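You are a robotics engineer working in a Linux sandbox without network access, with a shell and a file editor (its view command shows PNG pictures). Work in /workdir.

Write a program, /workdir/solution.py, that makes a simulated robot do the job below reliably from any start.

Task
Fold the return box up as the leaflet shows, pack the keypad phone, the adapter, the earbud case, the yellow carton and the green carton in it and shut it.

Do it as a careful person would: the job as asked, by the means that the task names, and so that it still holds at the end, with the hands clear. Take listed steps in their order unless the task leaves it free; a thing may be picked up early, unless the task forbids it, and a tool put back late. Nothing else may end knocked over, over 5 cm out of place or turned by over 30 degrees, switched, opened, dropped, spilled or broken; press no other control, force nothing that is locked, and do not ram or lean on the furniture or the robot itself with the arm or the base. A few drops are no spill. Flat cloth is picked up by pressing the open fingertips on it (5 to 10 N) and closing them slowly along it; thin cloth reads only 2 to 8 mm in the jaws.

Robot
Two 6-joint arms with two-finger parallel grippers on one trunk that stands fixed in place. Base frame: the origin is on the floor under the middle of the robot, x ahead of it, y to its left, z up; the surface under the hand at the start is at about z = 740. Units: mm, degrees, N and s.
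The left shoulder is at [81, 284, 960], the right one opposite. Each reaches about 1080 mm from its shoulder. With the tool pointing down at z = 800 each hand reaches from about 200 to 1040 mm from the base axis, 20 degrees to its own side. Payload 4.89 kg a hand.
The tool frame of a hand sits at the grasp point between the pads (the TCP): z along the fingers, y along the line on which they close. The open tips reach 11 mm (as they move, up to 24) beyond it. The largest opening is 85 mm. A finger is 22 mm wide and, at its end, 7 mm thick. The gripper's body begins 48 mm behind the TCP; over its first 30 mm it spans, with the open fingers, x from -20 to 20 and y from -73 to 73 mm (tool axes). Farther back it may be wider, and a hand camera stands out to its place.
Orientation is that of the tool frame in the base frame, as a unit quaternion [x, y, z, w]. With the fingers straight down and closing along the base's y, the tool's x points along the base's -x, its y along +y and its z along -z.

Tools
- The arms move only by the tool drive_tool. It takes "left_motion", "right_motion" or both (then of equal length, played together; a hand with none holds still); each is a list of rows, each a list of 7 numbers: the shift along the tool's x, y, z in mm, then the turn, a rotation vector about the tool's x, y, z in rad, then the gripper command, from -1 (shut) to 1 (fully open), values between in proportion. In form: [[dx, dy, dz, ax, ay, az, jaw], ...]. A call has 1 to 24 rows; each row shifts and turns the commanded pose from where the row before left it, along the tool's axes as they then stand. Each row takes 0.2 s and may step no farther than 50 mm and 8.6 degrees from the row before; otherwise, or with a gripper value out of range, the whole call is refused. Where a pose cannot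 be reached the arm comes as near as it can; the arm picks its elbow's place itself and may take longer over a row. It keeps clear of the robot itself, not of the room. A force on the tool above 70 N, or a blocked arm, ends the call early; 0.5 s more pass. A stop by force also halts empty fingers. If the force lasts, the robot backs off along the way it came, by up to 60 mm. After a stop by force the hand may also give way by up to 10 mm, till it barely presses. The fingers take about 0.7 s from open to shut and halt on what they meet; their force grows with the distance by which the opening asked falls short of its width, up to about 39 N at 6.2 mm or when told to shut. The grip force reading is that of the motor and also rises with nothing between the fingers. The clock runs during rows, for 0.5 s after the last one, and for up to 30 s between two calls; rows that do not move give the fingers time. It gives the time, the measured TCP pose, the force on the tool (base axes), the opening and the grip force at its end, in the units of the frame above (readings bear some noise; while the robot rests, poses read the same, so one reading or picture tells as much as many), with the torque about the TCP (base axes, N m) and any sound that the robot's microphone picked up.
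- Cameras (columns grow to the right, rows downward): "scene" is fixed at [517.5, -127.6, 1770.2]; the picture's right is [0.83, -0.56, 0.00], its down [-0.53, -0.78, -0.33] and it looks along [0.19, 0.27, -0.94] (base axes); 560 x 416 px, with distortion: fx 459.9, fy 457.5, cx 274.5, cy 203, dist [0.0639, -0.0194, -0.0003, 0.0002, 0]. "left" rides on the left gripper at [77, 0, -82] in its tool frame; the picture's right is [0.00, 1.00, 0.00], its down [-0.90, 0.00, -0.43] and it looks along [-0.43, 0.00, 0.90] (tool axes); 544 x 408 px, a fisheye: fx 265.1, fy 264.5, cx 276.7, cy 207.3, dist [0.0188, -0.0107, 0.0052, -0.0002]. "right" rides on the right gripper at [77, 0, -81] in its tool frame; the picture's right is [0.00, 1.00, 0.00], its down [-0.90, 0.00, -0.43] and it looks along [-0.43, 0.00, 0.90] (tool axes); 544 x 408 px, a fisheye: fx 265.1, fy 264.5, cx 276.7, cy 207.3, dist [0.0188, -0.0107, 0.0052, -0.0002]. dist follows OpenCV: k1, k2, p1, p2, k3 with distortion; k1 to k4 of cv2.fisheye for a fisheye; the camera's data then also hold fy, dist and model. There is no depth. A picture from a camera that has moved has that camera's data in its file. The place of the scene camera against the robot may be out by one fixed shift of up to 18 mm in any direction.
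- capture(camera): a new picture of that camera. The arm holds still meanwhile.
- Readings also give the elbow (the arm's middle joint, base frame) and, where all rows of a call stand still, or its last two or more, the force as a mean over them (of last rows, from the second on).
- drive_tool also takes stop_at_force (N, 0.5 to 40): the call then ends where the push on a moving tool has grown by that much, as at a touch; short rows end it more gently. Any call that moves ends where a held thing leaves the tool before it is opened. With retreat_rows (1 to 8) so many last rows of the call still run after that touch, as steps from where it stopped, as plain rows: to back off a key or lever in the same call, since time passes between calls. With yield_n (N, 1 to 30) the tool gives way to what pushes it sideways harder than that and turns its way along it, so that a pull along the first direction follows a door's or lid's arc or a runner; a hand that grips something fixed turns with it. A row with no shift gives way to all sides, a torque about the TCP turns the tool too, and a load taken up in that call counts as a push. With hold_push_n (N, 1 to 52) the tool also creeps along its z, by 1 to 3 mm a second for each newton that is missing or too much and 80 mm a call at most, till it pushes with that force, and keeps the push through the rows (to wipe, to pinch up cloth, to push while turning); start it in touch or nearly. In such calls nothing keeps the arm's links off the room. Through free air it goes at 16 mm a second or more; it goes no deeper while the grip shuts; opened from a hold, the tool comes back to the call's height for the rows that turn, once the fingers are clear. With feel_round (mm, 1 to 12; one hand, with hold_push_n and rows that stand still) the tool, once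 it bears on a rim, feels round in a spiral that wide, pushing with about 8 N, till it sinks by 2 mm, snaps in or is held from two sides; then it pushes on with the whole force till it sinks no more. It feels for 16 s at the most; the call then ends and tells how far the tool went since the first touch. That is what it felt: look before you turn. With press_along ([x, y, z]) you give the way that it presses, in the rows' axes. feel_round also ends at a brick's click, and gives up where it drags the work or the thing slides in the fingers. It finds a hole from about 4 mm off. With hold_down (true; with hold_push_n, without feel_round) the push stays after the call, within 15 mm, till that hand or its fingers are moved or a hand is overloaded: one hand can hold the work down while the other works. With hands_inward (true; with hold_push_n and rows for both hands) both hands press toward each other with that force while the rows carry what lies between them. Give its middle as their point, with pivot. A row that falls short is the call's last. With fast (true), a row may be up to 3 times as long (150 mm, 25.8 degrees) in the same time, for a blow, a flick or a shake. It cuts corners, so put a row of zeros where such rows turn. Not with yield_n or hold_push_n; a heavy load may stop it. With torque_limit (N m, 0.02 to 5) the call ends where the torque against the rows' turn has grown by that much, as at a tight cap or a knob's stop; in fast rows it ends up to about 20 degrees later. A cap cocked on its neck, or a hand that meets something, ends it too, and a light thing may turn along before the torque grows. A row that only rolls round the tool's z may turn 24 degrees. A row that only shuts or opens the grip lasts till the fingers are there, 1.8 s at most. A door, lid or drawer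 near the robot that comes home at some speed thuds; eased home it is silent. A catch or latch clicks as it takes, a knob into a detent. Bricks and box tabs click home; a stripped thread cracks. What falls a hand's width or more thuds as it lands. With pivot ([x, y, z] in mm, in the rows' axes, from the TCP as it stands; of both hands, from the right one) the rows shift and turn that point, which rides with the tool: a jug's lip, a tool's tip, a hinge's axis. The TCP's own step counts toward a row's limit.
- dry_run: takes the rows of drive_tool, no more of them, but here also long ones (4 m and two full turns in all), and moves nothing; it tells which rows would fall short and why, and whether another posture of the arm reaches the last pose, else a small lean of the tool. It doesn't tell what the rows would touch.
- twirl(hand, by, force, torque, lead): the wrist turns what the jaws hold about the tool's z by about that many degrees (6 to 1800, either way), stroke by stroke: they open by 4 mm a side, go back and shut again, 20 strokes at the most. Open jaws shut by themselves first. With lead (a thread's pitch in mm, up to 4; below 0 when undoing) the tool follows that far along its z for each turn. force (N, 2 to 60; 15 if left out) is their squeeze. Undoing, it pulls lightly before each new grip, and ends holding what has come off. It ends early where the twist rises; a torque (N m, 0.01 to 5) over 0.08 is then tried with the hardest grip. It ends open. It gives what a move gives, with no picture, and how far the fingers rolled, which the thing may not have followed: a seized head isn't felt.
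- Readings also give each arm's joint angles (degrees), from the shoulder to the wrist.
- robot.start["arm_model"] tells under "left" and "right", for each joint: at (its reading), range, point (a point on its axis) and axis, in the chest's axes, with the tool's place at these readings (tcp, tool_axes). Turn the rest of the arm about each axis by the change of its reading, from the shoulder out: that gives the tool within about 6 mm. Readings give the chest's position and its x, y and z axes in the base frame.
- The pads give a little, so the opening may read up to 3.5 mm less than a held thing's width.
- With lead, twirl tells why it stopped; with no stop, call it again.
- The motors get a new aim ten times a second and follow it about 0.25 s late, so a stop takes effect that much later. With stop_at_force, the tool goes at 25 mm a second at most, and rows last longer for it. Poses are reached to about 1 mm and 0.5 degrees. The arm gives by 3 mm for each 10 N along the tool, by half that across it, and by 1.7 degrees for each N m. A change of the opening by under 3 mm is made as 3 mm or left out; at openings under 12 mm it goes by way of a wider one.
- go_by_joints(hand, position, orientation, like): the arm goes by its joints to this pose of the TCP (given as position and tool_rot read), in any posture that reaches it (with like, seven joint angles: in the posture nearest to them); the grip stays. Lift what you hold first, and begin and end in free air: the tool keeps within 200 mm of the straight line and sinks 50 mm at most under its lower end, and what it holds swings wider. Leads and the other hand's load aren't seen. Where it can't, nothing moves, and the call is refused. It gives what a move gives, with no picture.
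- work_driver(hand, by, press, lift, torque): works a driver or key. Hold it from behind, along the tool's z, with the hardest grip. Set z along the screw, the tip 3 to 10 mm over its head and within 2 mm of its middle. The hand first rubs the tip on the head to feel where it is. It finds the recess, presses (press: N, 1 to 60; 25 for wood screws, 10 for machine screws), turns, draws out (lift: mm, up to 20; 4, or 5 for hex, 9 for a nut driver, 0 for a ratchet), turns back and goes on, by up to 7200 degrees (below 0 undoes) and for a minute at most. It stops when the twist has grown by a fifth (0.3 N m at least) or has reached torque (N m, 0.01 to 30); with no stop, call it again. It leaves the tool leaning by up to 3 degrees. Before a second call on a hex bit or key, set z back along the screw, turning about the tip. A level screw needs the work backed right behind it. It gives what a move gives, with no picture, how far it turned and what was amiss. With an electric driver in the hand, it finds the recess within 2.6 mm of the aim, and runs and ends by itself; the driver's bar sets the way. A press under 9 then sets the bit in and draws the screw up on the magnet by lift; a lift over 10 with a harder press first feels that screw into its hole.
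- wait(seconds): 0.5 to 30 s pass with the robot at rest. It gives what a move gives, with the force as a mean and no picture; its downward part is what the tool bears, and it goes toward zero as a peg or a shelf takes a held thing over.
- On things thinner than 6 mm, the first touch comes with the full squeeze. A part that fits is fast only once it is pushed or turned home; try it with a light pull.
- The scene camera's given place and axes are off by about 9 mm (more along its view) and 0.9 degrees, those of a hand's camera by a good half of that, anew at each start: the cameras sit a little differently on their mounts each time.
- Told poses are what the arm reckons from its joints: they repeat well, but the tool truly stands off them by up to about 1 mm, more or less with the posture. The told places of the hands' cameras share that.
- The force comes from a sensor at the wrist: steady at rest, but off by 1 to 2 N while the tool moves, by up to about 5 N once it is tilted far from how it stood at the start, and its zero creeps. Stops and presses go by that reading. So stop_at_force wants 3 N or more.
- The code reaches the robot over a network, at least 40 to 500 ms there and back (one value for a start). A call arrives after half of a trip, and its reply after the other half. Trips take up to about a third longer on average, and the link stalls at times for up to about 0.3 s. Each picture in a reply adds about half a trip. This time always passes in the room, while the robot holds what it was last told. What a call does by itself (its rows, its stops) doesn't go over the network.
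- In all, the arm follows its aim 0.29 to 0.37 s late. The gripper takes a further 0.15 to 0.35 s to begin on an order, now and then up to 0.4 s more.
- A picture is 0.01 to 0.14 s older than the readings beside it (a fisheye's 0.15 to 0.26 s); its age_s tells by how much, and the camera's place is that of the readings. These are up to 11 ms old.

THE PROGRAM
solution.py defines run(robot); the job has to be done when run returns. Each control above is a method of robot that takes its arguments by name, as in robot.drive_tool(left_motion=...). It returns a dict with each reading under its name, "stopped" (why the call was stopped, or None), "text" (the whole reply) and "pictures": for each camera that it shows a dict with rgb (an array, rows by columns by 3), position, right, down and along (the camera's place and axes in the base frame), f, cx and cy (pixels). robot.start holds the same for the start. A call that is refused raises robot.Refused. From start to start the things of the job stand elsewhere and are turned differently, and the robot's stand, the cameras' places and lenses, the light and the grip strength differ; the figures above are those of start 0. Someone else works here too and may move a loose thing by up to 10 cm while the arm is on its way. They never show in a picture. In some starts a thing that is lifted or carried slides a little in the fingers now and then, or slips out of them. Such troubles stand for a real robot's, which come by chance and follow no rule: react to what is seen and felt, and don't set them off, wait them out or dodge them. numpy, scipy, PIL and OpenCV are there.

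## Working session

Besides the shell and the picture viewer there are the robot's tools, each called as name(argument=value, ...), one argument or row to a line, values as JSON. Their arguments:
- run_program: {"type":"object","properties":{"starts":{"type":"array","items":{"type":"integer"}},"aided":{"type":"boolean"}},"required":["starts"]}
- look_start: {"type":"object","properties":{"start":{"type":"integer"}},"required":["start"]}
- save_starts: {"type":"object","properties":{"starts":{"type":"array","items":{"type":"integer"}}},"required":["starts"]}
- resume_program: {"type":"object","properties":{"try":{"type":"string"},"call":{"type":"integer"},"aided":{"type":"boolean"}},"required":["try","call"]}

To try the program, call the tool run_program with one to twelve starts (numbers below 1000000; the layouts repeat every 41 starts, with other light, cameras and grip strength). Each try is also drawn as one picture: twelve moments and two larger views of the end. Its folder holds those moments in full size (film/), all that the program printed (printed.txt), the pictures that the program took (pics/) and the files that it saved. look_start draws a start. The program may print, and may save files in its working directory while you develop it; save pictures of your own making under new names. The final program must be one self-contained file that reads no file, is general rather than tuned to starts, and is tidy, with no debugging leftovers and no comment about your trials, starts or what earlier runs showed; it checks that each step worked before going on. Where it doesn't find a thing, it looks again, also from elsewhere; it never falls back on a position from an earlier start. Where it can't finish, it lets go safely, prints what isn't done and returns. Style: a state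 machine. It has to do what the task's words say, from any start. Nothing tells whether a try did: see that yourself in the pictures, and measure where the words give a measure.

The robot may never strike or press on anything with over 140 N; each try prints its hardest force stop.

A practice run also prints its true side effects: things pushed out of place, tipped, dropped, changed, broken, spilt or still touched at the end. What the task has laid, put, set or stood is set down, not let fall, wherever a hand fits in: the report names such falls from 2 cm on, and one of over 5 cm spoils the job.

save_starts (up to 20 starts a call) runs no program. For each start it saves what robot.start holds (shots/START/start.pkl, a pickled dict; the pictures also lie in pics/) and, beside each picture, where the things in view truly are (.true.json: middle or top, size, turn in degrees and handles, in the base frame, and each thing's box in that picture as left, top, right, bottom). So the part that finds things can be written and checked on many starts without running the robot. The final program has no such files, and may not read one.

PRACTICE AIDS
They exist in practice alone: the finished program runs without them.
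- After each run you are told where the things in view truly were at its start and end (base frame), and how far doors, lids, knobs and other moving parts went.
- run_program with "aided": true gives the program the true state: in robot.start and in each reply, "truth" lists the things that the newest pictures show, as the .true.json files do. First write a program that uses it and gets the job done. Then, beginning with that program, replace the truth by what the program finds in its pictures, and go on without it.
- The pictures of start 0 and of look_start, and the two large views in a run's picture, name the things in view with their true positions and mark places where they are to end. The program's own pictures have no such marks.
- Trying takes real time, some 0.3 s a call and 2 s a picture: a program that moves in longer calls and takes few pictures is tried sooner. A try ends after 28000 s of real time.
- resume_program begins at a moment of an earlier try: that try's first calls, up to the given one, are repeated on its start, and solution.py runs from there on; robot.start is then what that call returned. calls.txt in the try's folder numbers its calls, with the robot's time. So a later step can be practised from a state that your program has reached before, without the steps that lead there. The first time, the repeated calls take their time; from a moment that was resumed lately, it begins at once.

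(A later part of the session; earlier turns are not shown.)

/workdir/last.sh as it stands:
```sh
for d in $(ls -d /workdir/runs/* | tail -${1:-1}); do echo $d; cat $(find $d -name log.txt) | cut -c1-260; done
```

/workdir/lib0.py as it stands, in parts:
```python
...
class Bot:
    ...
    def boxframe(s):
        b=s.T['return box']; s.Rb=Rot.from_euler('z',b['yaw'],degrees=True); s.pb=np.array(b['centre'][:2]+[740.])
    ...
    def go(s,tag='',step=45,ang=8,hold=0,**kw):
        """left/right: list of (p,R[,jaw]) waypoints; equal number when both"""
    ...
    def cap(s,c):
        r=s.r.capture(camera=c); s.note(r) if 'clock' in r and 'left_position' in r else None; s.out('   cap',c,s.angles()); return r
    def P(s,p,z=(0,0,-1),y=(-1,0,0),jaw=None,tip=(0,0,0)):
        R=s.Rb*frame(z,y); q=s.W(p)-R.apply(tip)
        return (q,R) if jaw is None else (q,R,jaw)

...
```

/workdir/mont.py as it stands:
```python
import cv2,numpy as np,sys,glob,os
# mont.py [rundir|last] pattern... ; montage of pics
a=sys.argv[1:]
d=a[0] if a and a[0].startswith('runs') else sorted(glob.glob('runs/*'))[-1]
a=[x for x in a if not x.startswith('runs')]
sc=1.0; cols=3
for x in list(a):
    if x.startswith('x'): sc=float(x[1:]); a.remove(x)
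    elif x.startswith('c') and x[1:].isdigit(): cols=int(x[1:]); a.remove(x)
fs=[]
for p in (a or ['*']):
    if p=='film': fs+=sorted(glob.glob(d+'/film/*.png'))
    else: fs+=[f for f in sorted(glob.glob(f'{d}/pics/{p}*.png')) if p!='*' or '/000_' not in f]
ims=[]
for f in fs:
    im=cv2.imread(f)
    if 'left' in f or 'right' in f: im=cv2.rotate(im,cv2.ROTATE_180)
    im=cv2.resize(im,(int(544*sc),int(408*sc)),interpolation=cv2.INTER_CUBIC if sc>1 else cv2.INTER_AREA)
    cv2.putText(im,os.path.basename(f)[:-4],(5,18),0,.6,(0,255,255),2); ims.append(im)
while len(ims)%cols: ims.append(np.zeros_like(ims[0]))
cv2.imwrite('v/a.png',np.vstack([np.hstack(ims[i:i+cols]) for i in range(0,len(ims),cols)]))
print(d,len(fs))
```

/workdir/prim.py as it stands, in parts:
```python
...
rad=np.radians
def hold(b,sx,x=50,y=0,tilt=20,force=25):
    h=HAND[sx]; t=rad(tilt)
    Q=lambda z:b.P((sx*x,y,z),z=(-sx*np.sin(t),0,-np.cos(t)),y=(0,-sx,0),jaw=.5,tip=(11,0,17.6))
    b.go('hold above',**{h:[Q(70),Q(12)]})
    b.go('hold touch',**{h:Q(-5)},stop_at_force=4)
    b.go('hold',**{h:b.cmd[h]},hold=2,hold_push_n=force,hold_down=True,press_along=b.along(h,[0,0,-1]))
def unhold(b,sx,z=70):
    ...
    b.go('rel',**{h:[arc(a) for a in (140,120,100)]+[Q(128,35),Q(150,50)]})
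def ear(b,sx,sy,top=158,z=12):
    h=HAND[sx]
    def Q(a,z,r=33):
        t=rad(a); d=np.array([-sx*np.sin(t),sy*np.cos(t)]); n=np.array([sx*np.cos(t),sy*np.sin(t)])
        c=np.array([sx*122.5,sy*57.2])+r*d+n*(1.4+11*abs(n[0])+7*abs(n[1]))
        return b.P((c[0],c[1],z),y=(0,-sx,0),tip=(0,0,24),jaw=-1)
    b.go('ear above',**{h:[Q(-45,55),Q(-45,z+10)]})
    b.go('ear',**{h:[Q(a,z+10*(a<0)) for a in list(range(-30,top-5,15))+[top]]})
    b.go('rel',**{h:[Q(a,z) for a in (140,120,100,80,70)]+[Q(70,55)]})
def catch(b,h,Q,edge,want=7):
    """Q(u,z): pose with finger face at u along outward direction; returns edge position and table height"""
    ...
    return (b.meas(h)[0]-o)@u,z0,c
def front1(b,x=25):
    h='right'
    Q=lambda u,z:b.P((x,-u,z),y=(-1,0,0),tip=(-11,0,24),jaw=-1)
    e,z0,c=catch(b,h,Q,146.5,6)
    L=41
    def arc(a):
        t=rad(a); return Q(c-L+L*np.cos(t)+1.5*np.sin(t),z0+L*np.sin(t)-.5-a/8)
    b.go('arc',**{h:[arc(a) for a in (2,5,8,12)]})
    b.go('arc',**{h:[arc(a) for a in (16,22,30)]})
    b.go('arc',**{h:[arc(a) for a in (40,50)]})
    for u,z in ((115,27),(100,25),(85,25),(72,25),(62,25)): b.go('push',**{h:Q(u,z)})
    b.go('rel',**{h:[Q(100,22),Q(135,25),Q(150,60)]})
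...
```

View /workdir/v/a.png

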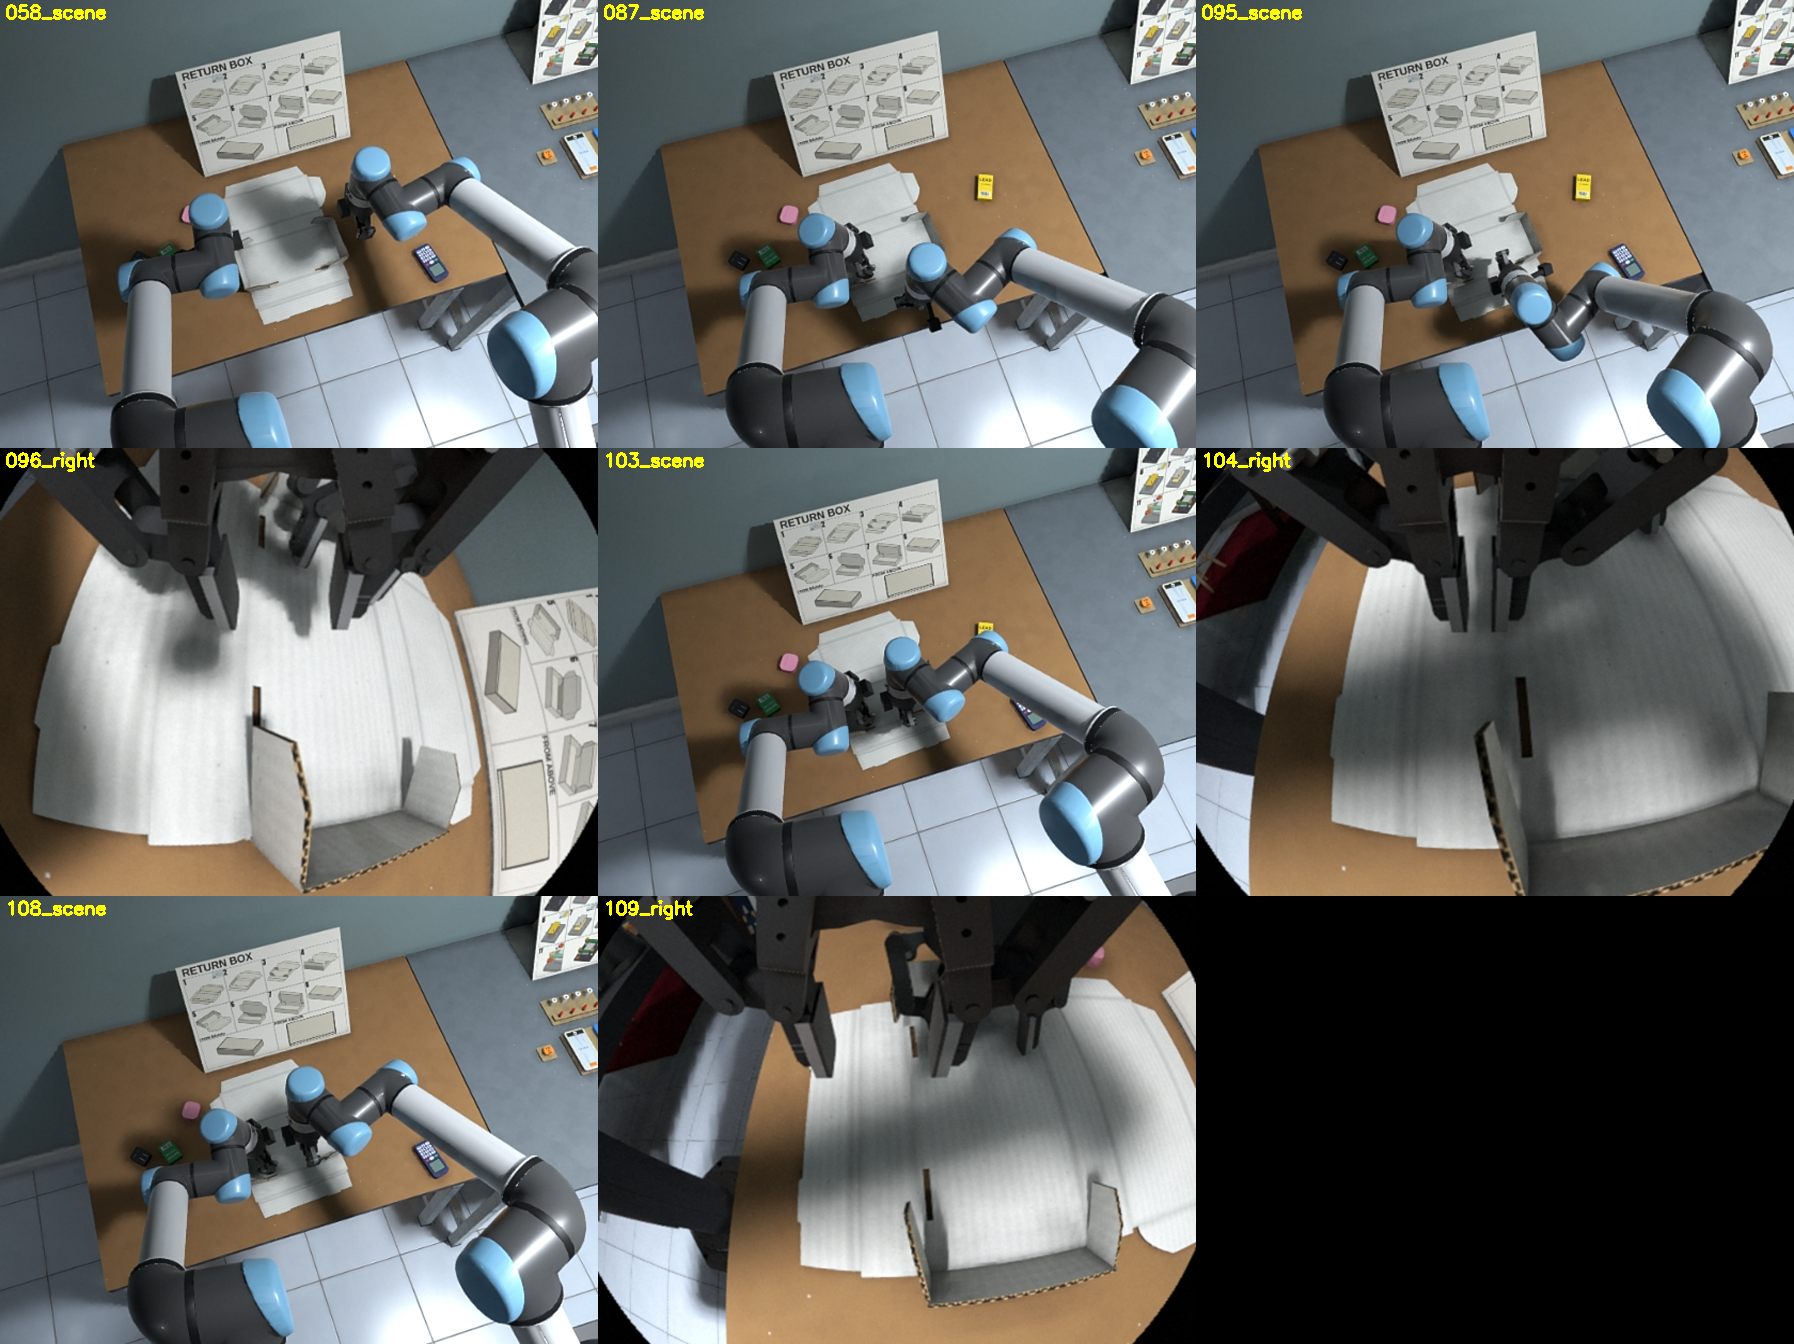

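```bash
cd /workdir; python3 - <<'E'
s=open('prim.py').read()
a=s.index("def front1"); e=s.index("def two")
s=s[:a]+'''def chain(a,be,d):
    """point on the outer face of the inner wall, d from its hinge: (u outward, z)"""
    u=lambda t:np.array([np.cos(rad(t)),np.sin(rad(t))])
    return np.array([60.6,1.5])+41.1*u(a)+6.7*u(a+be/2)+d*u(a+be)+1.5*u(a+be-90)
def front1(b,x=25):
    h='right'
    Q=lambda u,z:b.P((x,-u,z),y=(-1,0,0),tip=(-11,0,24),jaw=-1)
    e,z0,c=catch(b,h,Q,146.5,7)
    def arc(a,be,slip,pre):
        p=chain(a,be,38.1); return Q(p[0]+e-146.5-pre,z0+p[1]-.5-slip)
    def face(a,be,d=27):
        p=chain(a,be,d); return Q(p[0]+e-146.5,z0+p[1])
    b.go('arc',**{h:[arc(*a) for a in ((1,1,0,3),(3,2,0,3),(5,3,0,3),(7,5,0,3))]})
    b.go('arc',**{h:[arc(*a) for a in ((10,7,0,3),(13,9,.5,3),(17,12,1,3),(21,16,1,3))]})
    b.go('arc',**{h:[arc(*a) for a in ((25,20,2,3),(28,26,3,3))]})
    b.go('arc',**{h:[arc(*a) for a in ((30,33,5,3),(31,42,8,2))]})
    b.go('arc',**{h:[arc(*a) for a in ((31,50,10,1),(31,59,12,1))]})
    for a,be in ((32,75),(45,90),(60,95),(75,100),(90,105),(90,120)): b.go(f'face{a},{be}',**{h:face(a,be)})
    b.go('rel',**{h:[face(80,90),face(60,70),face(40,45),Q(140,75)]})
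'''+s[e:]
s=s.replace("def ear(b,sx,sy,top=158,z=12):","def ear(b,sx,sy,top=158,z=12,dwell=0):").replace("""+[top]]})
    b.go('rel',**{h:[Q(a,z) for""","""+[top]]},hold=dwell)
    b.go('rel',**{h:[Q(a,z) for""")
s=s.replace("force=25","force=38")
open('prim.py','w').write(s)
E
cat > e1.py <<'E'
def run(robot):
    b=Bot(robot); b.boxframe(); P=b.P
    b.cap('scene')
    hold(b,-1,x=55,y=10,tilt=22)
    ear(b,1,1,dwell=30)
    b.go('away',right=P((150,0,110),y=(0,-1,0)))
    front1(b); b.cap('scene')
E
cat lib0.py prim.py e1.py > solution.py
```

```text
(no output)
```

resume_program(
  try="runs/010_start21",
  call=42,
  aided=true,
)

```text
start 21: the program ran to its end; ended at 136 s after 25 calls; force stops 0; side effects: return box is still touched; picture: runs/012_start21/film.png
truly, at the start (base frame, mm): return box middle [745.0, 44.0, 741.0], turned -89.0 degrees; keypad phone middle [623.0, -291.0, 748.0], turned 102.0 degrees; return box inside top [747.0, 44.0, 743.0], turned -89.0 degrees; adapter middle [846.0, 409.0, 749.0], turned 136.0 degrees; earbud case middle [931.0, 258.0, 749.0], turned -31.0 degrees; yellow carton middle [855.0, -261.0, 749.0], turned -113.0 degrees; green carton middle [836.0, 336.0, 748.0], turned 110.0 degrees; return box right front ear middle [666.0, -99.0, 741.0], turned to 0.0 degrees (shut 90.0, open 0.0); return box right side middle [748.0, -98.0, 741.0], turned to 0.0 degrees (shut 90.0, open 0.0); return box right back ear middle [829.0, -96.0, 741.0], turned to 0.0 degrees (shut 90.0, open 0.0); return box inner wall middle [617.0, 42.0, 741.0], turned to -0.0 degrees (shut 90.0, open 0.0); return box wall top middle [640.0, 42.0, 741.0], turned to -0.0 degrees (shut 90.0, open 0.0); return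 box front wall middle [664.0, 43.0, 741.0], turned to -0.0 degrees (shut 90.0, open 0.0)
truly, at the end (base frame, mm): return box middle [747.0, 45.0, 741.0], turned -89.0 degrees; keypad phone middle [623.0, -291.0, 748.0], turned 102.0 degrees; return box inside top [749.0, 45.0, 743.0], turned -89.0 degrees; adapter middle [846.0, 409.0, 749.0], turned 136.0 degrees; earbud case middle [931.0, 258.0, 749.0], turned -31.0 degrees; yellow carton middle [855.0, -261.0, 749.0], turned -113.0 degrees; green carton middle [836.0, 336.0, 748.0], turned 110.0 degrees; return box left back ear middle [807.0, 153.0, 768.0], turned to 78.7 degrees (shut 90.0, open 0.0); return box left side middle [744.0, 174.0, 761.0], turned to 70.1 degrees (shut 90.0, open 0.0); return box left front ear middle [683.0, 148.0, 769.0], turned to 79.2 degrees (shut 90.0, open 0.0); return box back wall middle [829.0, 47.0, 741.0], turned to 0.2 degrees (shut 90.0, open 0.0); return box inner wall middle [619.0, 42.0, 742.0], turned to -0.7 degrees (shut 90.0, open 0.0); return box front wall middle [666.0, 43.0, 742.0], turned to 1.2 degrees (shut 90.0, open 0.0); return box wall top middle [642.0, 43.0, 742.0], turned to -1.1 degrees (shut 90.0, open 0.0); return box right front ear middle [688.0, -62.0, 770.0], turned to 80.0 degrees (shut 90.0, open 0.0); return box lid middle [905.0, 49.0, 742.0], turned to -0.1 degrees (shut 90.0, open 0.0)
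truly, parts that move: return box right front ear turns from 90 (shut) to 0 (open) degrees: 0 at the start, 0 to 80 on the way, 80 at the end; return box right side turns from 90 (shut) to 0 (open) degrees: 0 at the start, 0 to 69.3 on the way, 68.8 at the end; return box right back ear turns from 90 (shut) to 0 (open) degrees: 0 at the start, 0 to 155.1 on the way, 90.8 at the end; return box inner wall turns from 90 (shut) to 0 (open) degrees: -0 at the start, -0.7 to 9.5 on the way, -0.7 at the end; return box wall top turns from 90 (shut) to 0 (open) degrees: -0 at the start, -1.1 to 10.9 on the way, -1.1 at the end; return box front wall turns from 90 (shut) to 0 (open) degrees: -0 at the start, -0 to 16.7 on the way, 1.2 at the end; return box left side turns from 90 (shut) to 0 (open) degrees: 70.1 at the start, 70.1 to 70.1 on the way, 70.1 at the end; return box left back ear turns from 90 (shut) to 0 (open) degrees: 78.8 at the start, 78.7 to 78.8 on the way, 78.7 at the end
```

```bash
cd /workdir; sh last.sh 1 | grep -v "above\|away\|touch" | sed 's/LBE=79 LFE=79 LS=70//'; python3 mont.py x1.1
```

```text
/workdir/runs/012_start21
   cap scene  RBE=82 RFE=80 RS=69 b0,0,-89
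[93.4] hold l:[-51.7 10.7 22.1] F[0.6 -2.5 30.9] w68  RBE=82 RFE=80 RS=69 b0,0,-89 
[106.5] ear r:[97.0 31.6 35.8] F[-0.8 0.6 0.4] w0  RBE=155 RFE=80 RS=69 b0,0,-89 
[108.6] rel r:[96.4 78.6 78.4] F[-0.4 -0.4 0.1] w0  RBE=91 RS=69 b0,0,-89 
[119.1] in r:[25.4 -157.0 24.0] F[-0.0 -7.4 3.5] w0  RBE=91 RFE=80 b0,1,-89 
[120.8] arc r:[25.5 -156.1 35.7] F[1.4 -7.6 -0.4] w0 FW=5 IW=2  RBE=91 RFE=80 WT=3 b0,1,-89 
[122.6] arc r:[25.4 -146.8 63.1] F[1.3 -8.5 0.5] w0 FW=17 IW=10  RBE=91 RFE=80 WT=11 b0,1,-89 
[123.9] arc r:[24.9 -133.4 75.0] F[-0.3 0.0 0.5] w0 FW=1  RBE=91 RFE=80 WT=-1 b0,1,-89 
[125.2] arc r:[24.7 -121.6 79.0] F[-0.3 -0.4 -0.3] w0 FW=1  RBE=91 RFE=80 WT=-1 b0,1,-89 
[126.6] arc r:[24.6 -110.6 78.6] F[-0.3 -0.5 0.3] w0 FW=1  RFE=80 RS=69 WT=-1 b0,1,-89 
[127.7] face32,75 r:[24.9 -102.3 79.6] F[-0.2 -0.1 0.3] w0 FW=1  RFE=80 RS=69 WT=-1 b0,1,-89 
[128.8] face45,90 r:[25.3 -82.7 81.2] F[-0.6 -0.5 0.1] w0 FW=1  RFE=80 RS=69 WT=-1 b0,1,-89 
[129.9] face60,95 r:[24.9 -65.9 80.5] F[-0.5 -0.1 0.3] w0 FW=1  RFE=80 RS=69 WT=-1 b0,1,-89 
[131.0] face75,100 r:[25.2 -51.2 74.6] F[-0.5 0.0 0.0] w0 FW=1  RBE=91 RFE=80 RS=69 WT=-1 b0,1,-89 
[132.2] face90,105 r:[25.3 -39.7 64.6] F[-0.3 -0.2 -0.2] w0 FW=1  RBE=91 RFE=80 RS=69 WT=-1 b0,1,-89 
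[133.3] face90,120 r:[25.3 -41.3 57.4] F[0.0 0.0 0.0] w0 FW=1  RBE=91 RFE=80 RS=69 WT=-1 b0,1,-89 
[135.1] rel r:[25.4 -151.9 99.2] F[-0.3 0.8 -0.1] w0 FW=1  RBE=91 RFE=80 WT=-1 b0,1,-89 
   cap scene FW=1  RBE=91 RFE=80 WT=-1 b0,1,-89
runs/012_start21 2
```

```bash
cd /workdir; python3 - <<'E'
s=open('prim.py').read()
a=s.index("    b.go('arc',**{h:[arc(*a) for a in ((1,1,0,3)"); e=s.index("    for a,be in ((32,75)")
s=s[:a]+'''    b.go('arc',**{h:[arc(*a) for a in ((1,1,0,3),(3,2,0,3),(5,3,0,3),(7,5,0,3),(10,7,0,3),(13,9,.5,3),(16,12,1,3),(18,14,1,3))]})
    b.go('dwell',**{h:b.cmd[h]},hold=12)
    b.go('back',**{h:[Q(155,38),Q(155,z0+1)]})
    b.go('in',**{h:[Q(c-.5,z0+1)]},step=4)
    S=6
    b.go('arc',**{h:[arc(*a) for a in ((7,3,S,3),(10,6,S,3),(13,9,S,3),(17,12,S,3),(21,16,S,3))]})
    b.go('arc',**{h:[arc(*a) for a in ((25,20,S,3),(28,26,S,3))]})
    b.go('arc',**{h:[arc(*a) for a in ((30,33,S+1,3),(31,42,S+3,2))]})
    b.go('arc',**{h:[arc(*a) for a in ((31,50,11,1),(31,59,12,1))]})
'''+s[e:]
s=s.replace("hold=2,hold_push_n","hold=6,hold_push_n")
open('prim.py','w').write(s)
E
cat > e1.py <<'E'
def run(robot):
    b=Bot(robot); b.boxframe(); P=b.P
    b.cap('scene')
    hold(b,-1,x=55,y=10,tilt=22)
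    front1(b); b.cap('scene')
E
cat lib0.py prim.py e1.py > solution.py
```

```text
(no output)
```

resume_program(
  try="runs/010_start21",
  call=42,
  aided=true,
)

```text
start 21: the program ran to its end; ended at 125 s after 23 calls; force stops 0; side effects: return box is still touched; picture: runs/013_start21/film.png
truly, at the start (base frame, mm): return box middle [745.0, 44.0, 741.0], turned -89.0 degrees; keypad phone middle [623.0, -291.0, 748.0], turned 102.0 degrees; return box inside top [747.0, 44.0, 743.0], turned -89.0 degrees; adapter middle [846.0, 409.0, 749.0], turned 136.0 degrees; earbud case middle [931.0, 258.0, 749.0], turned -31.0 degrees; yellow carton middle [855.0, -261.0, 749.0], turned -113.0 degrees; green carton middle [836.0, 336.0, 748.0], turned 110.0 degrees; return box right front ear middle [666.0, -99.0, 741.0], turned to 0.0 degrees (shut 90.0, open 0.0); return box right side middle [748.0, -98.0, 741.0], turned to 0.0 degrees (shut 90.0, open 0.0); return box right back ear middle [829.0, -96.0, 741.0], turned to 0.0 degrees (shut 90.0, open 0.0); return box inner wall middle [617.0, 42.0, 741.0], turned to -0.0 degrees (shut 90.0, open 0.0); return box wall top middle [640.0, 42.0, 741.0], turned to -0.0 degrees (shut 90.0, open 0.0); return box front wall middle [664.0, 43.0, 741.0], turned to -0.0 degrees (shut 90.0, open 0.0)
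truly, at the end (base frame, mm): return box middle [748.0, 45.0, 741.0], turned -88.0 degrees; keypad phone middle [623.0, -291.0, 748.0], turned 102.0 degrees; return box inside top [750.0, 45.0, 743.0], turned -88.0 degrees; adapter middle [846.0, 409.0, 749.0], turned 136.0 degrees; earbud case middle [931.0, 258.0, 749.0], turned -31.0 degrees; yellow carton middle [855.0, -261.0, 749.0], turned -113.0 degrees; green carton middle [836.0, 336.0, 748.0], turned 110.0 degrees; return box left back ear middle [807.0, 154.0, 768.0], turned to 78.7 degrees (shut 90.0, open 0.0); return box left side middle [745.0, 174.0, 761.0], turned to 70.1 degrees (shut 90.0, open 0.0); return box left front ear middle [683.0, 148.0, 769.0], turned to 79.2 degrees (shut 90.0, open 0.0); return box back wall middle [829.0, 47.0, 741.0], turned to 0.2 degrees (shut 90.0, open 0.0); return box inner wall middle [620.0, 42.0, 742.0], turned to -1.1 degrees (shut 90.0, open 0.0); return box front wall middle [667.0, 43.0, 742.0], turned to 0.9 degrees (shut 90.0, open 0.0); return box wall top middle [643.0, 42.0, 742.0], turned to -0.7 degrees (shut 90.0, open 0.0); return box right front ear middle [689.0, -62.0, 770.0], turned to 80.0 degrees (shut 90.0, open 0.0); return box lid middle [905.0, 49.0, 742.0], turned to -0.2 degrees (shut 90.0, open 0.0)
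truly, parts that move: return box right front ear turns from 90 (shut) to 0 (open) degrees: 0 at the start, 0 to 80 on the way, 80 at the end; return box right side turns from 90 (shut) to 0 (open) degrees: 0 at the start, 0 to 69.3 on the way, 69.3 at the end; return box right back ear turns from 90 (shut) to 0 (open) degrees: 0 at the start, 0 to 81.9 on the way, 81.8 at the end; return box inner wall turns from 90 (shut) to 0 (open) degrees: -0 at the start, -1.1 to 10.2 on the way, -1.1 at the end; return box wall top turns from 90 (shut) to 0 (open) degrees: -0 at the start, -0.7 to 11.4 on the way, -0.7 at the end; return box front wall turns from 90 (shut) to 0 (open) degrees: -0 at the start, -0 to 13.5 on the way, 0.9 at the end; return box left side turns from 90 (shut) to 0 (open) degrees: 70.1 at the start, 70.1 to 70.1 on the way, 70.1 at the end; return box left back ear turns from 90 (shut) to 0 (open) degrees: 78.8 at the start, 78.7 to 78.8 on the way, 78.7 at the end
```

```bash
cd /workdir; sh last.sh 1 | grep -v "above\|away\|touch" | sed 's/LBE=79 LFE=79 LS=70//'; python3 mont.py x1.1
```

```text
/workdir/runs/013_start21
   cap scene  RBE=82 RFE=80 RS=69 b0,0,-89
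[93.5] hold l:[-51.3 10.4 21.8] F[0.1 -3.8 37.4] w68  RBE=82 RFE=80 RS=69 b0,0,-89 
[101.6] in r:[25.4 -157.6 24.0] F[0.5 -10.5 3.5] w0  RBE=82 RFE=80 b0,0,-89 
[104.1] arc r:[25.3 -149.8 57.0] F[1.0 -8.5 0.5] w0 FW=14 IW=9  RBE=82 RFE=80 WT=10 b0,1,-89 
[107.6] dwell r:[25.4 -149.3 57.2] F[1.0 -7.5 0.6] w0 FW=14 IW=9  RBE=82 RFE=80 WT=10 b0,1,-89 
[108.9] back r:[25.1 -166.6 24.9] F[-0.3 0.1 0.1] w0  RBE=82 RFE=80 b0,1,-89 
[110.5] in r:[24.8 -156.5 25.0] F[0.0 -9.1 2.3] w0  RBE=82 RFE=80 b0,1,-89 
[112.4] arc r:[25.0 -147.9 57.9] F[0.9 -10.8 1.3] w0 FW=12 IW=10  RBE=82 RFE=80 WT=11 b0,2,-88 
[113.7] arc r:[25.2 -133.5 72.7] F[-0.3 0.3 -0.7] w0 IW=-1  RBE=82 RFE=80 b0,2,-88 
[115.0] arc r:[25.4 -121.5 77.9] F[-0.3 -0.2 -0.1] w0 IW=-1  RBE=82 RFE=80 b0,2,-88 
[116.3] arc r:[24.9 -110.2 77.7] F[-0.3 -0.6 0.0] w0 IW=-1  RFE=80 RS=69 b0,2,-88 
[117.5] face32,75 r:[25.1 -102.7 79.8] F[-0.3 -0.5 0.3] w0 IW=-1  RFE=80 RS=69 b0,2,-88 
[118.6] face45,90 r:[24.9 -82.9 81.3] F[-0.3 -0.5 0.0] w0 IW=-1  RFE=80 RS=69 b0,2,-88 
[119.7] face60,95 r:[25.5 -66.6 79.8] F[0.3 -0.1 0.0] w0 IW=-1  RFE=80 RS=69 b0,2,-88 
[120.8] face75,100 r:[25.1 -52.1 74.7] F[0.0 0.3 -0.1] w0 IW=-1  RBE=82 RFE=80 RS=69 b0,2,-88 
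[121.9] face90,105 r:[25.4 -39.9 64.6] F[0.1 -0.4 0.5] w0 IW=-1  RBE=82 RFE=80 RS=69 b0,2,-88 
[123.1] face90,120 r:[25.1 -41.7 57.1] F[-0.3 0.0 0.6] w0 IW=-1  RBE=82 RFE=80 RS=69 b0,2,-88 
[124.8] rel r:[25.8 -151.1 99.1] F[-0.3 0.0 0.3] w0 IW=-1  RBE=82 RFE=80 b0,2,-88 
   cap scene IW=-1  RBE=82 RFE=80 b0,2,-88
runs/013_start21 2
```

```bash
cd /workdir && ls && cat lib0.py prim.py e1.py
```

```text
e1.py
geo.py
last.sh
lib0.py
mont.py
pics
prim.py
runs
shots
solution.py
start0
tab.py
v
vis0.py
import numpy as np, time
from scipy.spatial.transform import Rotation as Rot
np.set_printoptions(formatter={'float':lambda v:'%.1f'%v},linewidth=200)
H=('left','right')
def frame(z,y):
    z=np.array(z,float); z/=np.linalg.norm(z); y=np.array(y,float); y-=z*(y@z); y/=np.linalg.norm(y)
    return Rot.from_matrix(np.c_[np.cross(y,z),y,z])
class Bot:
    def __init__(s,robot):
        s.r=robot; s.last=robot.start; s.cmd={}; s.jaw={}; s.T={}; s.lines=[]
        for h in H:
            s.sync(h); s.jaw[h]=float(np.clip(s.last[h+'_gripper_width']/42.5-1,-1,1))
            if s.jaw[h]<-.95: s.jaw[h]=-1
            if s.jaw[h]>.95: s.jaw[h]=1
        s.note(s.last)
    def meas(s,h): return np.array(s.last[h+'_position'],float),Rot.from_quat(s.last[h+'_tool_rot'])
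    def sync(s,h): s.cmd[h]=s.meas(h)
    def note(s,r):
        s.last=r; s.seen=[]
        for t in r.get('truth') or []: s.T[t['name'].replace('return box ','')]=t; s.seen.append(t['name'].replace('return box ',''))
    def out(s,*a):
        s.lines.append(' '.join(str(x) for x in a)); open('log.txt','w').write('\n'.join(s.lines)+'\n')
    def angles(s):
        ab=lambda n:''.join(w[0] for w in n.split()).upper()
        b=s.T.get('return box')
        return ' '.join(f"{ab(n)}={t['now']:.0f}" for n,t in sorted(s.T.items()) if 'now' in t and n in s.seen and abs(t['now'])>.9)+(" b%.0f,%.0f,%.0f"%(*(s.B(b['centre'])[:2] if hasattr(s,'pb') else (0,0)),b['yaw'])+(f" tilt{b['tilt']}" if b['tilt'] else '') if b and 'return box' in s.seen else '')
    def boxframe(s):
        b=s.T['return box']; s.Rb=Rot.from_euler('z',b['yaw'],degrees=True); s.pb=np.array(b['centre'][:2]+[740.])
    def W(s,p): return s.pb+s.Rb.apply(p)
    def B(s,p): return s.Rb.inv().apply(np.array(p)-s.pb)
    def log(s,tag='',hands=H):
        r=s.last; o=f"[{r['clock']:.1f}] {tag}"
        for h in hands:
            p=np.array(r[h+'_position']); f=np.array(r[h+'_wrist_force'])
            if hasattr(s,'pb'): p=s.B(p); f=s.Rb.inv().apply(f)
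            o+=f" {h[0]}:{p} F{f} w{r[h+'_gripper_width']:.0f}"
        ex=[l[:(14 if 'as was asked' in l else 150)] for l in r['text'].split('\n') if not l.startswith(('clock','left_','right_','chest','left joints','right joints','truth'))]
        s.out(o,s.angles(),' | '.join(ex)[:400])
    def go(s,tag='',step=45,ang=8,hold=0,**kw):
        """left/right: list of (p,R[,jaw]) waypoints; equal number when both"""
        W={h:kw.pop(h) for h in H if h in kw}
        W={h:(w if isinstance(w,list) else [w]) for h,w in W.items()}
        rows={h:[] for h in W}; cur={h:s.cmd[h] for h in W}
        for i in range(len(next(iter(W.values())))):
            n=1
            for h in W:
                p,R=W[h][i][:2]; p0,R0=cur[h]
                n=max(n,int(np.ceil(np.linalg.norm(p-p0)/step)),int(np.ceil(np.degrees((R0.inv()*R).magnitude())/ang)))
            for h in W:
                p,R=W[h][i][:2]; p0,R0=cur[h]; p=np.array(p,float)
                if len(W[h][i])>2: s.jaw[h]=W[h][i][2]
                rv=(R0.inv()*R).as_rotvec()
                for k in range(n):
                    Ri=R0*Rot.from_rotvec(rv*k/n)
                    rows[h].append([float(v) for v in list(Ri.inv().apply((p-p0)/n))+list(rv/n)+[s.jaw[h]]])
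                cur[h]=(p,R)
        for h in W: rows[h]+=[[0.]*6+[s.jaw[h]]]*hold
        N=len(next(iter(rows.values())))
        for a in range(0,N,24):
            r=s.r.drive_tool(**{h+'_motion':rows[h][a:a+24] for h in W},**kw); s.note(r)
            if r['stopped']: break
        for h in W:
            if r['stopped'] and "on the row's line" in r['stopped'] and len(W[h])==1 and np.linalg.norm(cur[h][0]-s.cmd[h][0])>.1:
                p0=s.cmd[h][0]; d=cur[h][0]-p0; t=(s.meas(h)[0]-p0)@d/(d@d)
                s.cmd[h]=(p0+t*d,s.cmd[h][1]*Rot.from_rotvec(t*(s.cmd[h][1].inv()*cur[h][1]).as_rotvec()))
            elif r['stopped'] or 'hold_push_n' in kw or 'out of reach' in r['text']: s.sync(h)
            else: s.cmd[h]=cur[h]
        s.log(tag,list(W)); return r
    def cap(s,c):
        r=s.r.capture(camera=c); s.note(r) if 'clock' in r and 'left_position' in r else None; s.out('   cap',c,s.angles()); return r
    def P(s,p,z=(0,0,-1),y=(-1,0,0),jaw=None,tip=(0,0,0)):
        R=s.Rb*frame(z,y); q=s.W(p)-R.apply(tip)
        return (q,R) if jaw is None else (q,R,jaw)

    def rel(s,h,d): return (s.cmd[h][0]+s.Rb.apply(d),s.cmd[h][1])
    def along(s,h,d): return [float(v) for v in s.cmd[h][1].inv().apply(s.Rb.apply(np.array(d,float)/np.linalg.norm(d)))]
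def tipz(w): return 24-(56.95-np.sqrt(57.15**2-(w/2-4.9)**2))*0.96
HAND={1:'right',-1:'left'}
rad=np.radians
def hold(b,sx,x=50,y=0,tilt=20,force=38):
    h=HAND[sx]; t=rad(tilt)
    Q=lambda z:b.P((sx*x,y,z),z=(-sx*np.sin(t),0,-np.cos(t)),y=(0,-sx,0),jaw=.5,tip=(11,0,17.6))
    b.go('hold above',**{h:[Q(70),Q(12)]})
    b.go('hold touch',**{h:Q(-5)},stop_at_force=4)
    b.go('hold',**{h:b.cmd[h]},hold=6,hold_push_n=force,hold_down=True,press_along=b.along(h,[0,0,-1]))
def unhold(b,sx,z=70):
    h=HAND[sx]; b.sync(h); T=b.rel(h,[0,0,z])
    if b.go('unhold',**{h:T})['stopped']: b.go('unhold',**{h:T})
def side(b,sx,top=158):
    h=HAND[sx]
    Q=lambda x,z:b.P((sx*x,0,z),y=(0,-sx,0),tip=(-11,0,24),jaw=-1)
    b.go('side above',**{h:[Q(168,70),Q(168,6)]})
    b.go('touch',**{h:Q(168,-8)},stop_at_force=3)
    z0=b.B(b.meas(h)[0])[2]-24
    b.go('in',**{h:Q(152,z0-.5)},stop_at_force=7)
    x0=sx*b.B(b.meas(h)[0])[0]-11-40.5
    b.out('hinge',x0,z0)
    L=40.5
    def arc(a):
        t=rad(a)
        if a<=90: return Q(x0+L*np.cos(t)+1.5*np.sin(t)-np.interp(a,[0,30,60],[4,3.5,0]),z0+min(L*np.sin(t)-.5-a/8,30))
        return Q(x0+32*np.cos(t)+1.5*np.sin(t),z0+1.5+32*np.sin(t)-1.5*np.cos(t))
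    b.go('arc',**{h:[arc(a) for a in (0,0,2,5,8,12,16,22,30)]})
    b.go('arc',**{h:[arc(a) for a in (40,50,60)]})
    b.go('arc',**{h:[arc(a) for a in (75,90,105,120,135,145,top)]})
    b.go('rel',**{h:[arc(a) for a in (140,120,100)]+[Q(128,35),Q(150,50)]})
def ear(b,sx,sy,top=158,z=12,dwell=0):
    h=HAND[sx]
    def Q(a,z,r=33):
        t=rad(a); d=np.array([-sx*np.sin(t),sy*np.cos(t)]); n=np.array([sx*np.cos(t),sy*np.sin(t)])
        c=np.array([sx*122.5,sy*57.2])+r*d+n*(1.4+11*abs(n[0])+7*abs(n[1]))
        return b.P((c[0],c[1],z),y=(0,-sx,0),tip=(0,0,24),jaw=-1)
    b.go('ear above',**{h:[Q(-45,55),Q(-45,z+10)]})
    b.go('ear',**{h:[Q(a,z+10*(a<0)) for a in list(range(-30,top-5,15))+[top]]},hold=dwell)
    b.go('rel',**{h:[Q(a,z) for a in (140,120,100,80,70)]+[Q(70,55)]})
def catch(b,h,Q,edge,want=7):
    """Q(u,z): pose with finger face at u along outward direction; returns edge position and table height"""
    b.go('above',**{h:[Q(edge+7,70),Q(edge+7,6)]})
    b.go('touch',**{h:Q(edge+7,-8)},stop_at_force=3)
    o=Q(0,0)[0]; u=Q(1,0)[0]-o
    z0=(b.meas(h)[0]-o)[2]
    f0=np.array(b.last[h+'_wrist_force'])
    c=edge-want/2.7-.3
    b.go('in',**{h:[Q(edge+7,z0-.6),Q(edge+2,z0-.6),Q(c,z0-.6)]},step=3)
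    for i in range(4):
        f=(np.array(b.last[h+'_wrist_force'])-f0)@u
        if f>want-2: break
        c-=2; b.go('in',**{h:Q(c,z0-.6)})
    return (b.meas(h)[0]-o)@u,z0,c
def chain(a,be,d):
    """point on the outer face of the inner wall, d from its hinge: (u outward, z)"""
    u=lambda t:np.array([np.cos(rad(t)),np.sin(rad(t))])
    return np.array([60.6,1.5])+41.1*u(a)+6.7*u(a+be/2)+d*u(a+be)+1.5*u(a+be-90)
def front1(b,x=25):
    h='right'
    Q=lambda u,z:b.P((x,-u,z),y=(-1,0,0),tip=(-11,0,24),jaw=-1)
    e,z0,c=catch(b,h,Q,146.5,7)
    def arc(a,be,slip,pre):
        p=chain(a,be,38.1); return Q(p[0]+e-146.5-pre,z0+p[1]-.5-slip)
    def face(a,be,d=27):
        p=chain(a,be,d); return Q(p[0]+e-146.5,z0+p[1])
    b.go('arc',**{h:[arc(*a) for a in ((1,1,0,3),(3,2,0,3),(5,3,0,3),(7,5,0,3),(10,7,0,3),(13,9,.5,3),(16,12,1,3),(18,14,1,3))]})
    b.go('dwell',**{h:b.cmd[h]},hold=12)
    b.go('back',**{h:[Q(155,38),Q(155,z0+1)]})
    b.go('in',**{h:[Q(c-.5,z0+1)]},step=4)
    S=6
    b.go('arc',**{h:[arc(*a) for a in ((7,3,S,3),(10,6,S,3),(13,9,S,3),(17,12,S,3),(21,16,S,3))]})
    b.go('arc',**{h:[arc(*a) for a in ((25,20,S,3),(28,26,S,3))]})
    b.go('arc',**{h:[arc(*a) for a in ((30,33,S+1,3),(31,42,S+3,2))]})
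    b.go('arc',**{h:[arc(*a) for a in ((31,50,11,1),(31,59,12,1))]})
    for a,be in ((32,75),(45,90),(60,95),(75,100),(90,105),(90,120)): b.go(f'face{a},{be}',**{h:face(a,be)})
    b.go('rel',**{h:[face(80,90),face(60,70),face(40,45),Q(140,75)]})
def two(b,h,x,lo,up):
    """pose of the open gripper whose pad tips lie at lo and up (Y,z)"""
    lo=np.array(lo,float); up=np.array(up,float); d=up-lo; w=np.linalg.norm(d); d/=w; m=(lo+up)/2
    sx=1 if h=='right' else -1
    return b.P((x,m[0],m[1]),z=(0,d[1],-d[0]),y=(0,-sx*d[0],-sx*d[1]),jaw=float(min(1,w/42.5-1)),tip=(0,0,tipz(min(w,85))))
def front2(b,x=25):
    h='right'; T=lambda lo,up:two(b,h,x,lo,up)
    b.go('pre',**{h:T((-170,50),(-135,85))})
    b.go('pre',**{h:T((-150,25),(-112,60))})
    for lo,up in (((-120,22),(-85,60)),((-100,22),(-65,58)),((-80,22),(-48,54)),((-63,22),(-30,46))):
        b.go('over',**{h:T(lo,up)})
    b.cap('scene'); b.cap('right')
    for be in (110,130,150,165,180):
        t=rad(be-90); up=np.array([-54,42.6])+24*np.array([np.cos(t),-np.sin(t)])+1.5*np.array([np.sin(t),np.cos(t)])
        b.go(f'roll{be}',**{h:T((-62.5,20),up)})
    b.cap('scene'); b.cap('right')
    b.go('pinch',**{h:b.cmd[h]+(-1,)})
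    b.go('open',**{h:b.cmd[h]+(0,)})
    b.go('up',**{h:b.rel(h,[0,0,80])})
def run(robot):
    b=Bot(robot); b.boxframe(); P=b.P
    b.cap('scene')
    hold(b,-1,x=55,y=10,tilt=22)
    front1(b); b.cap('scene')
```

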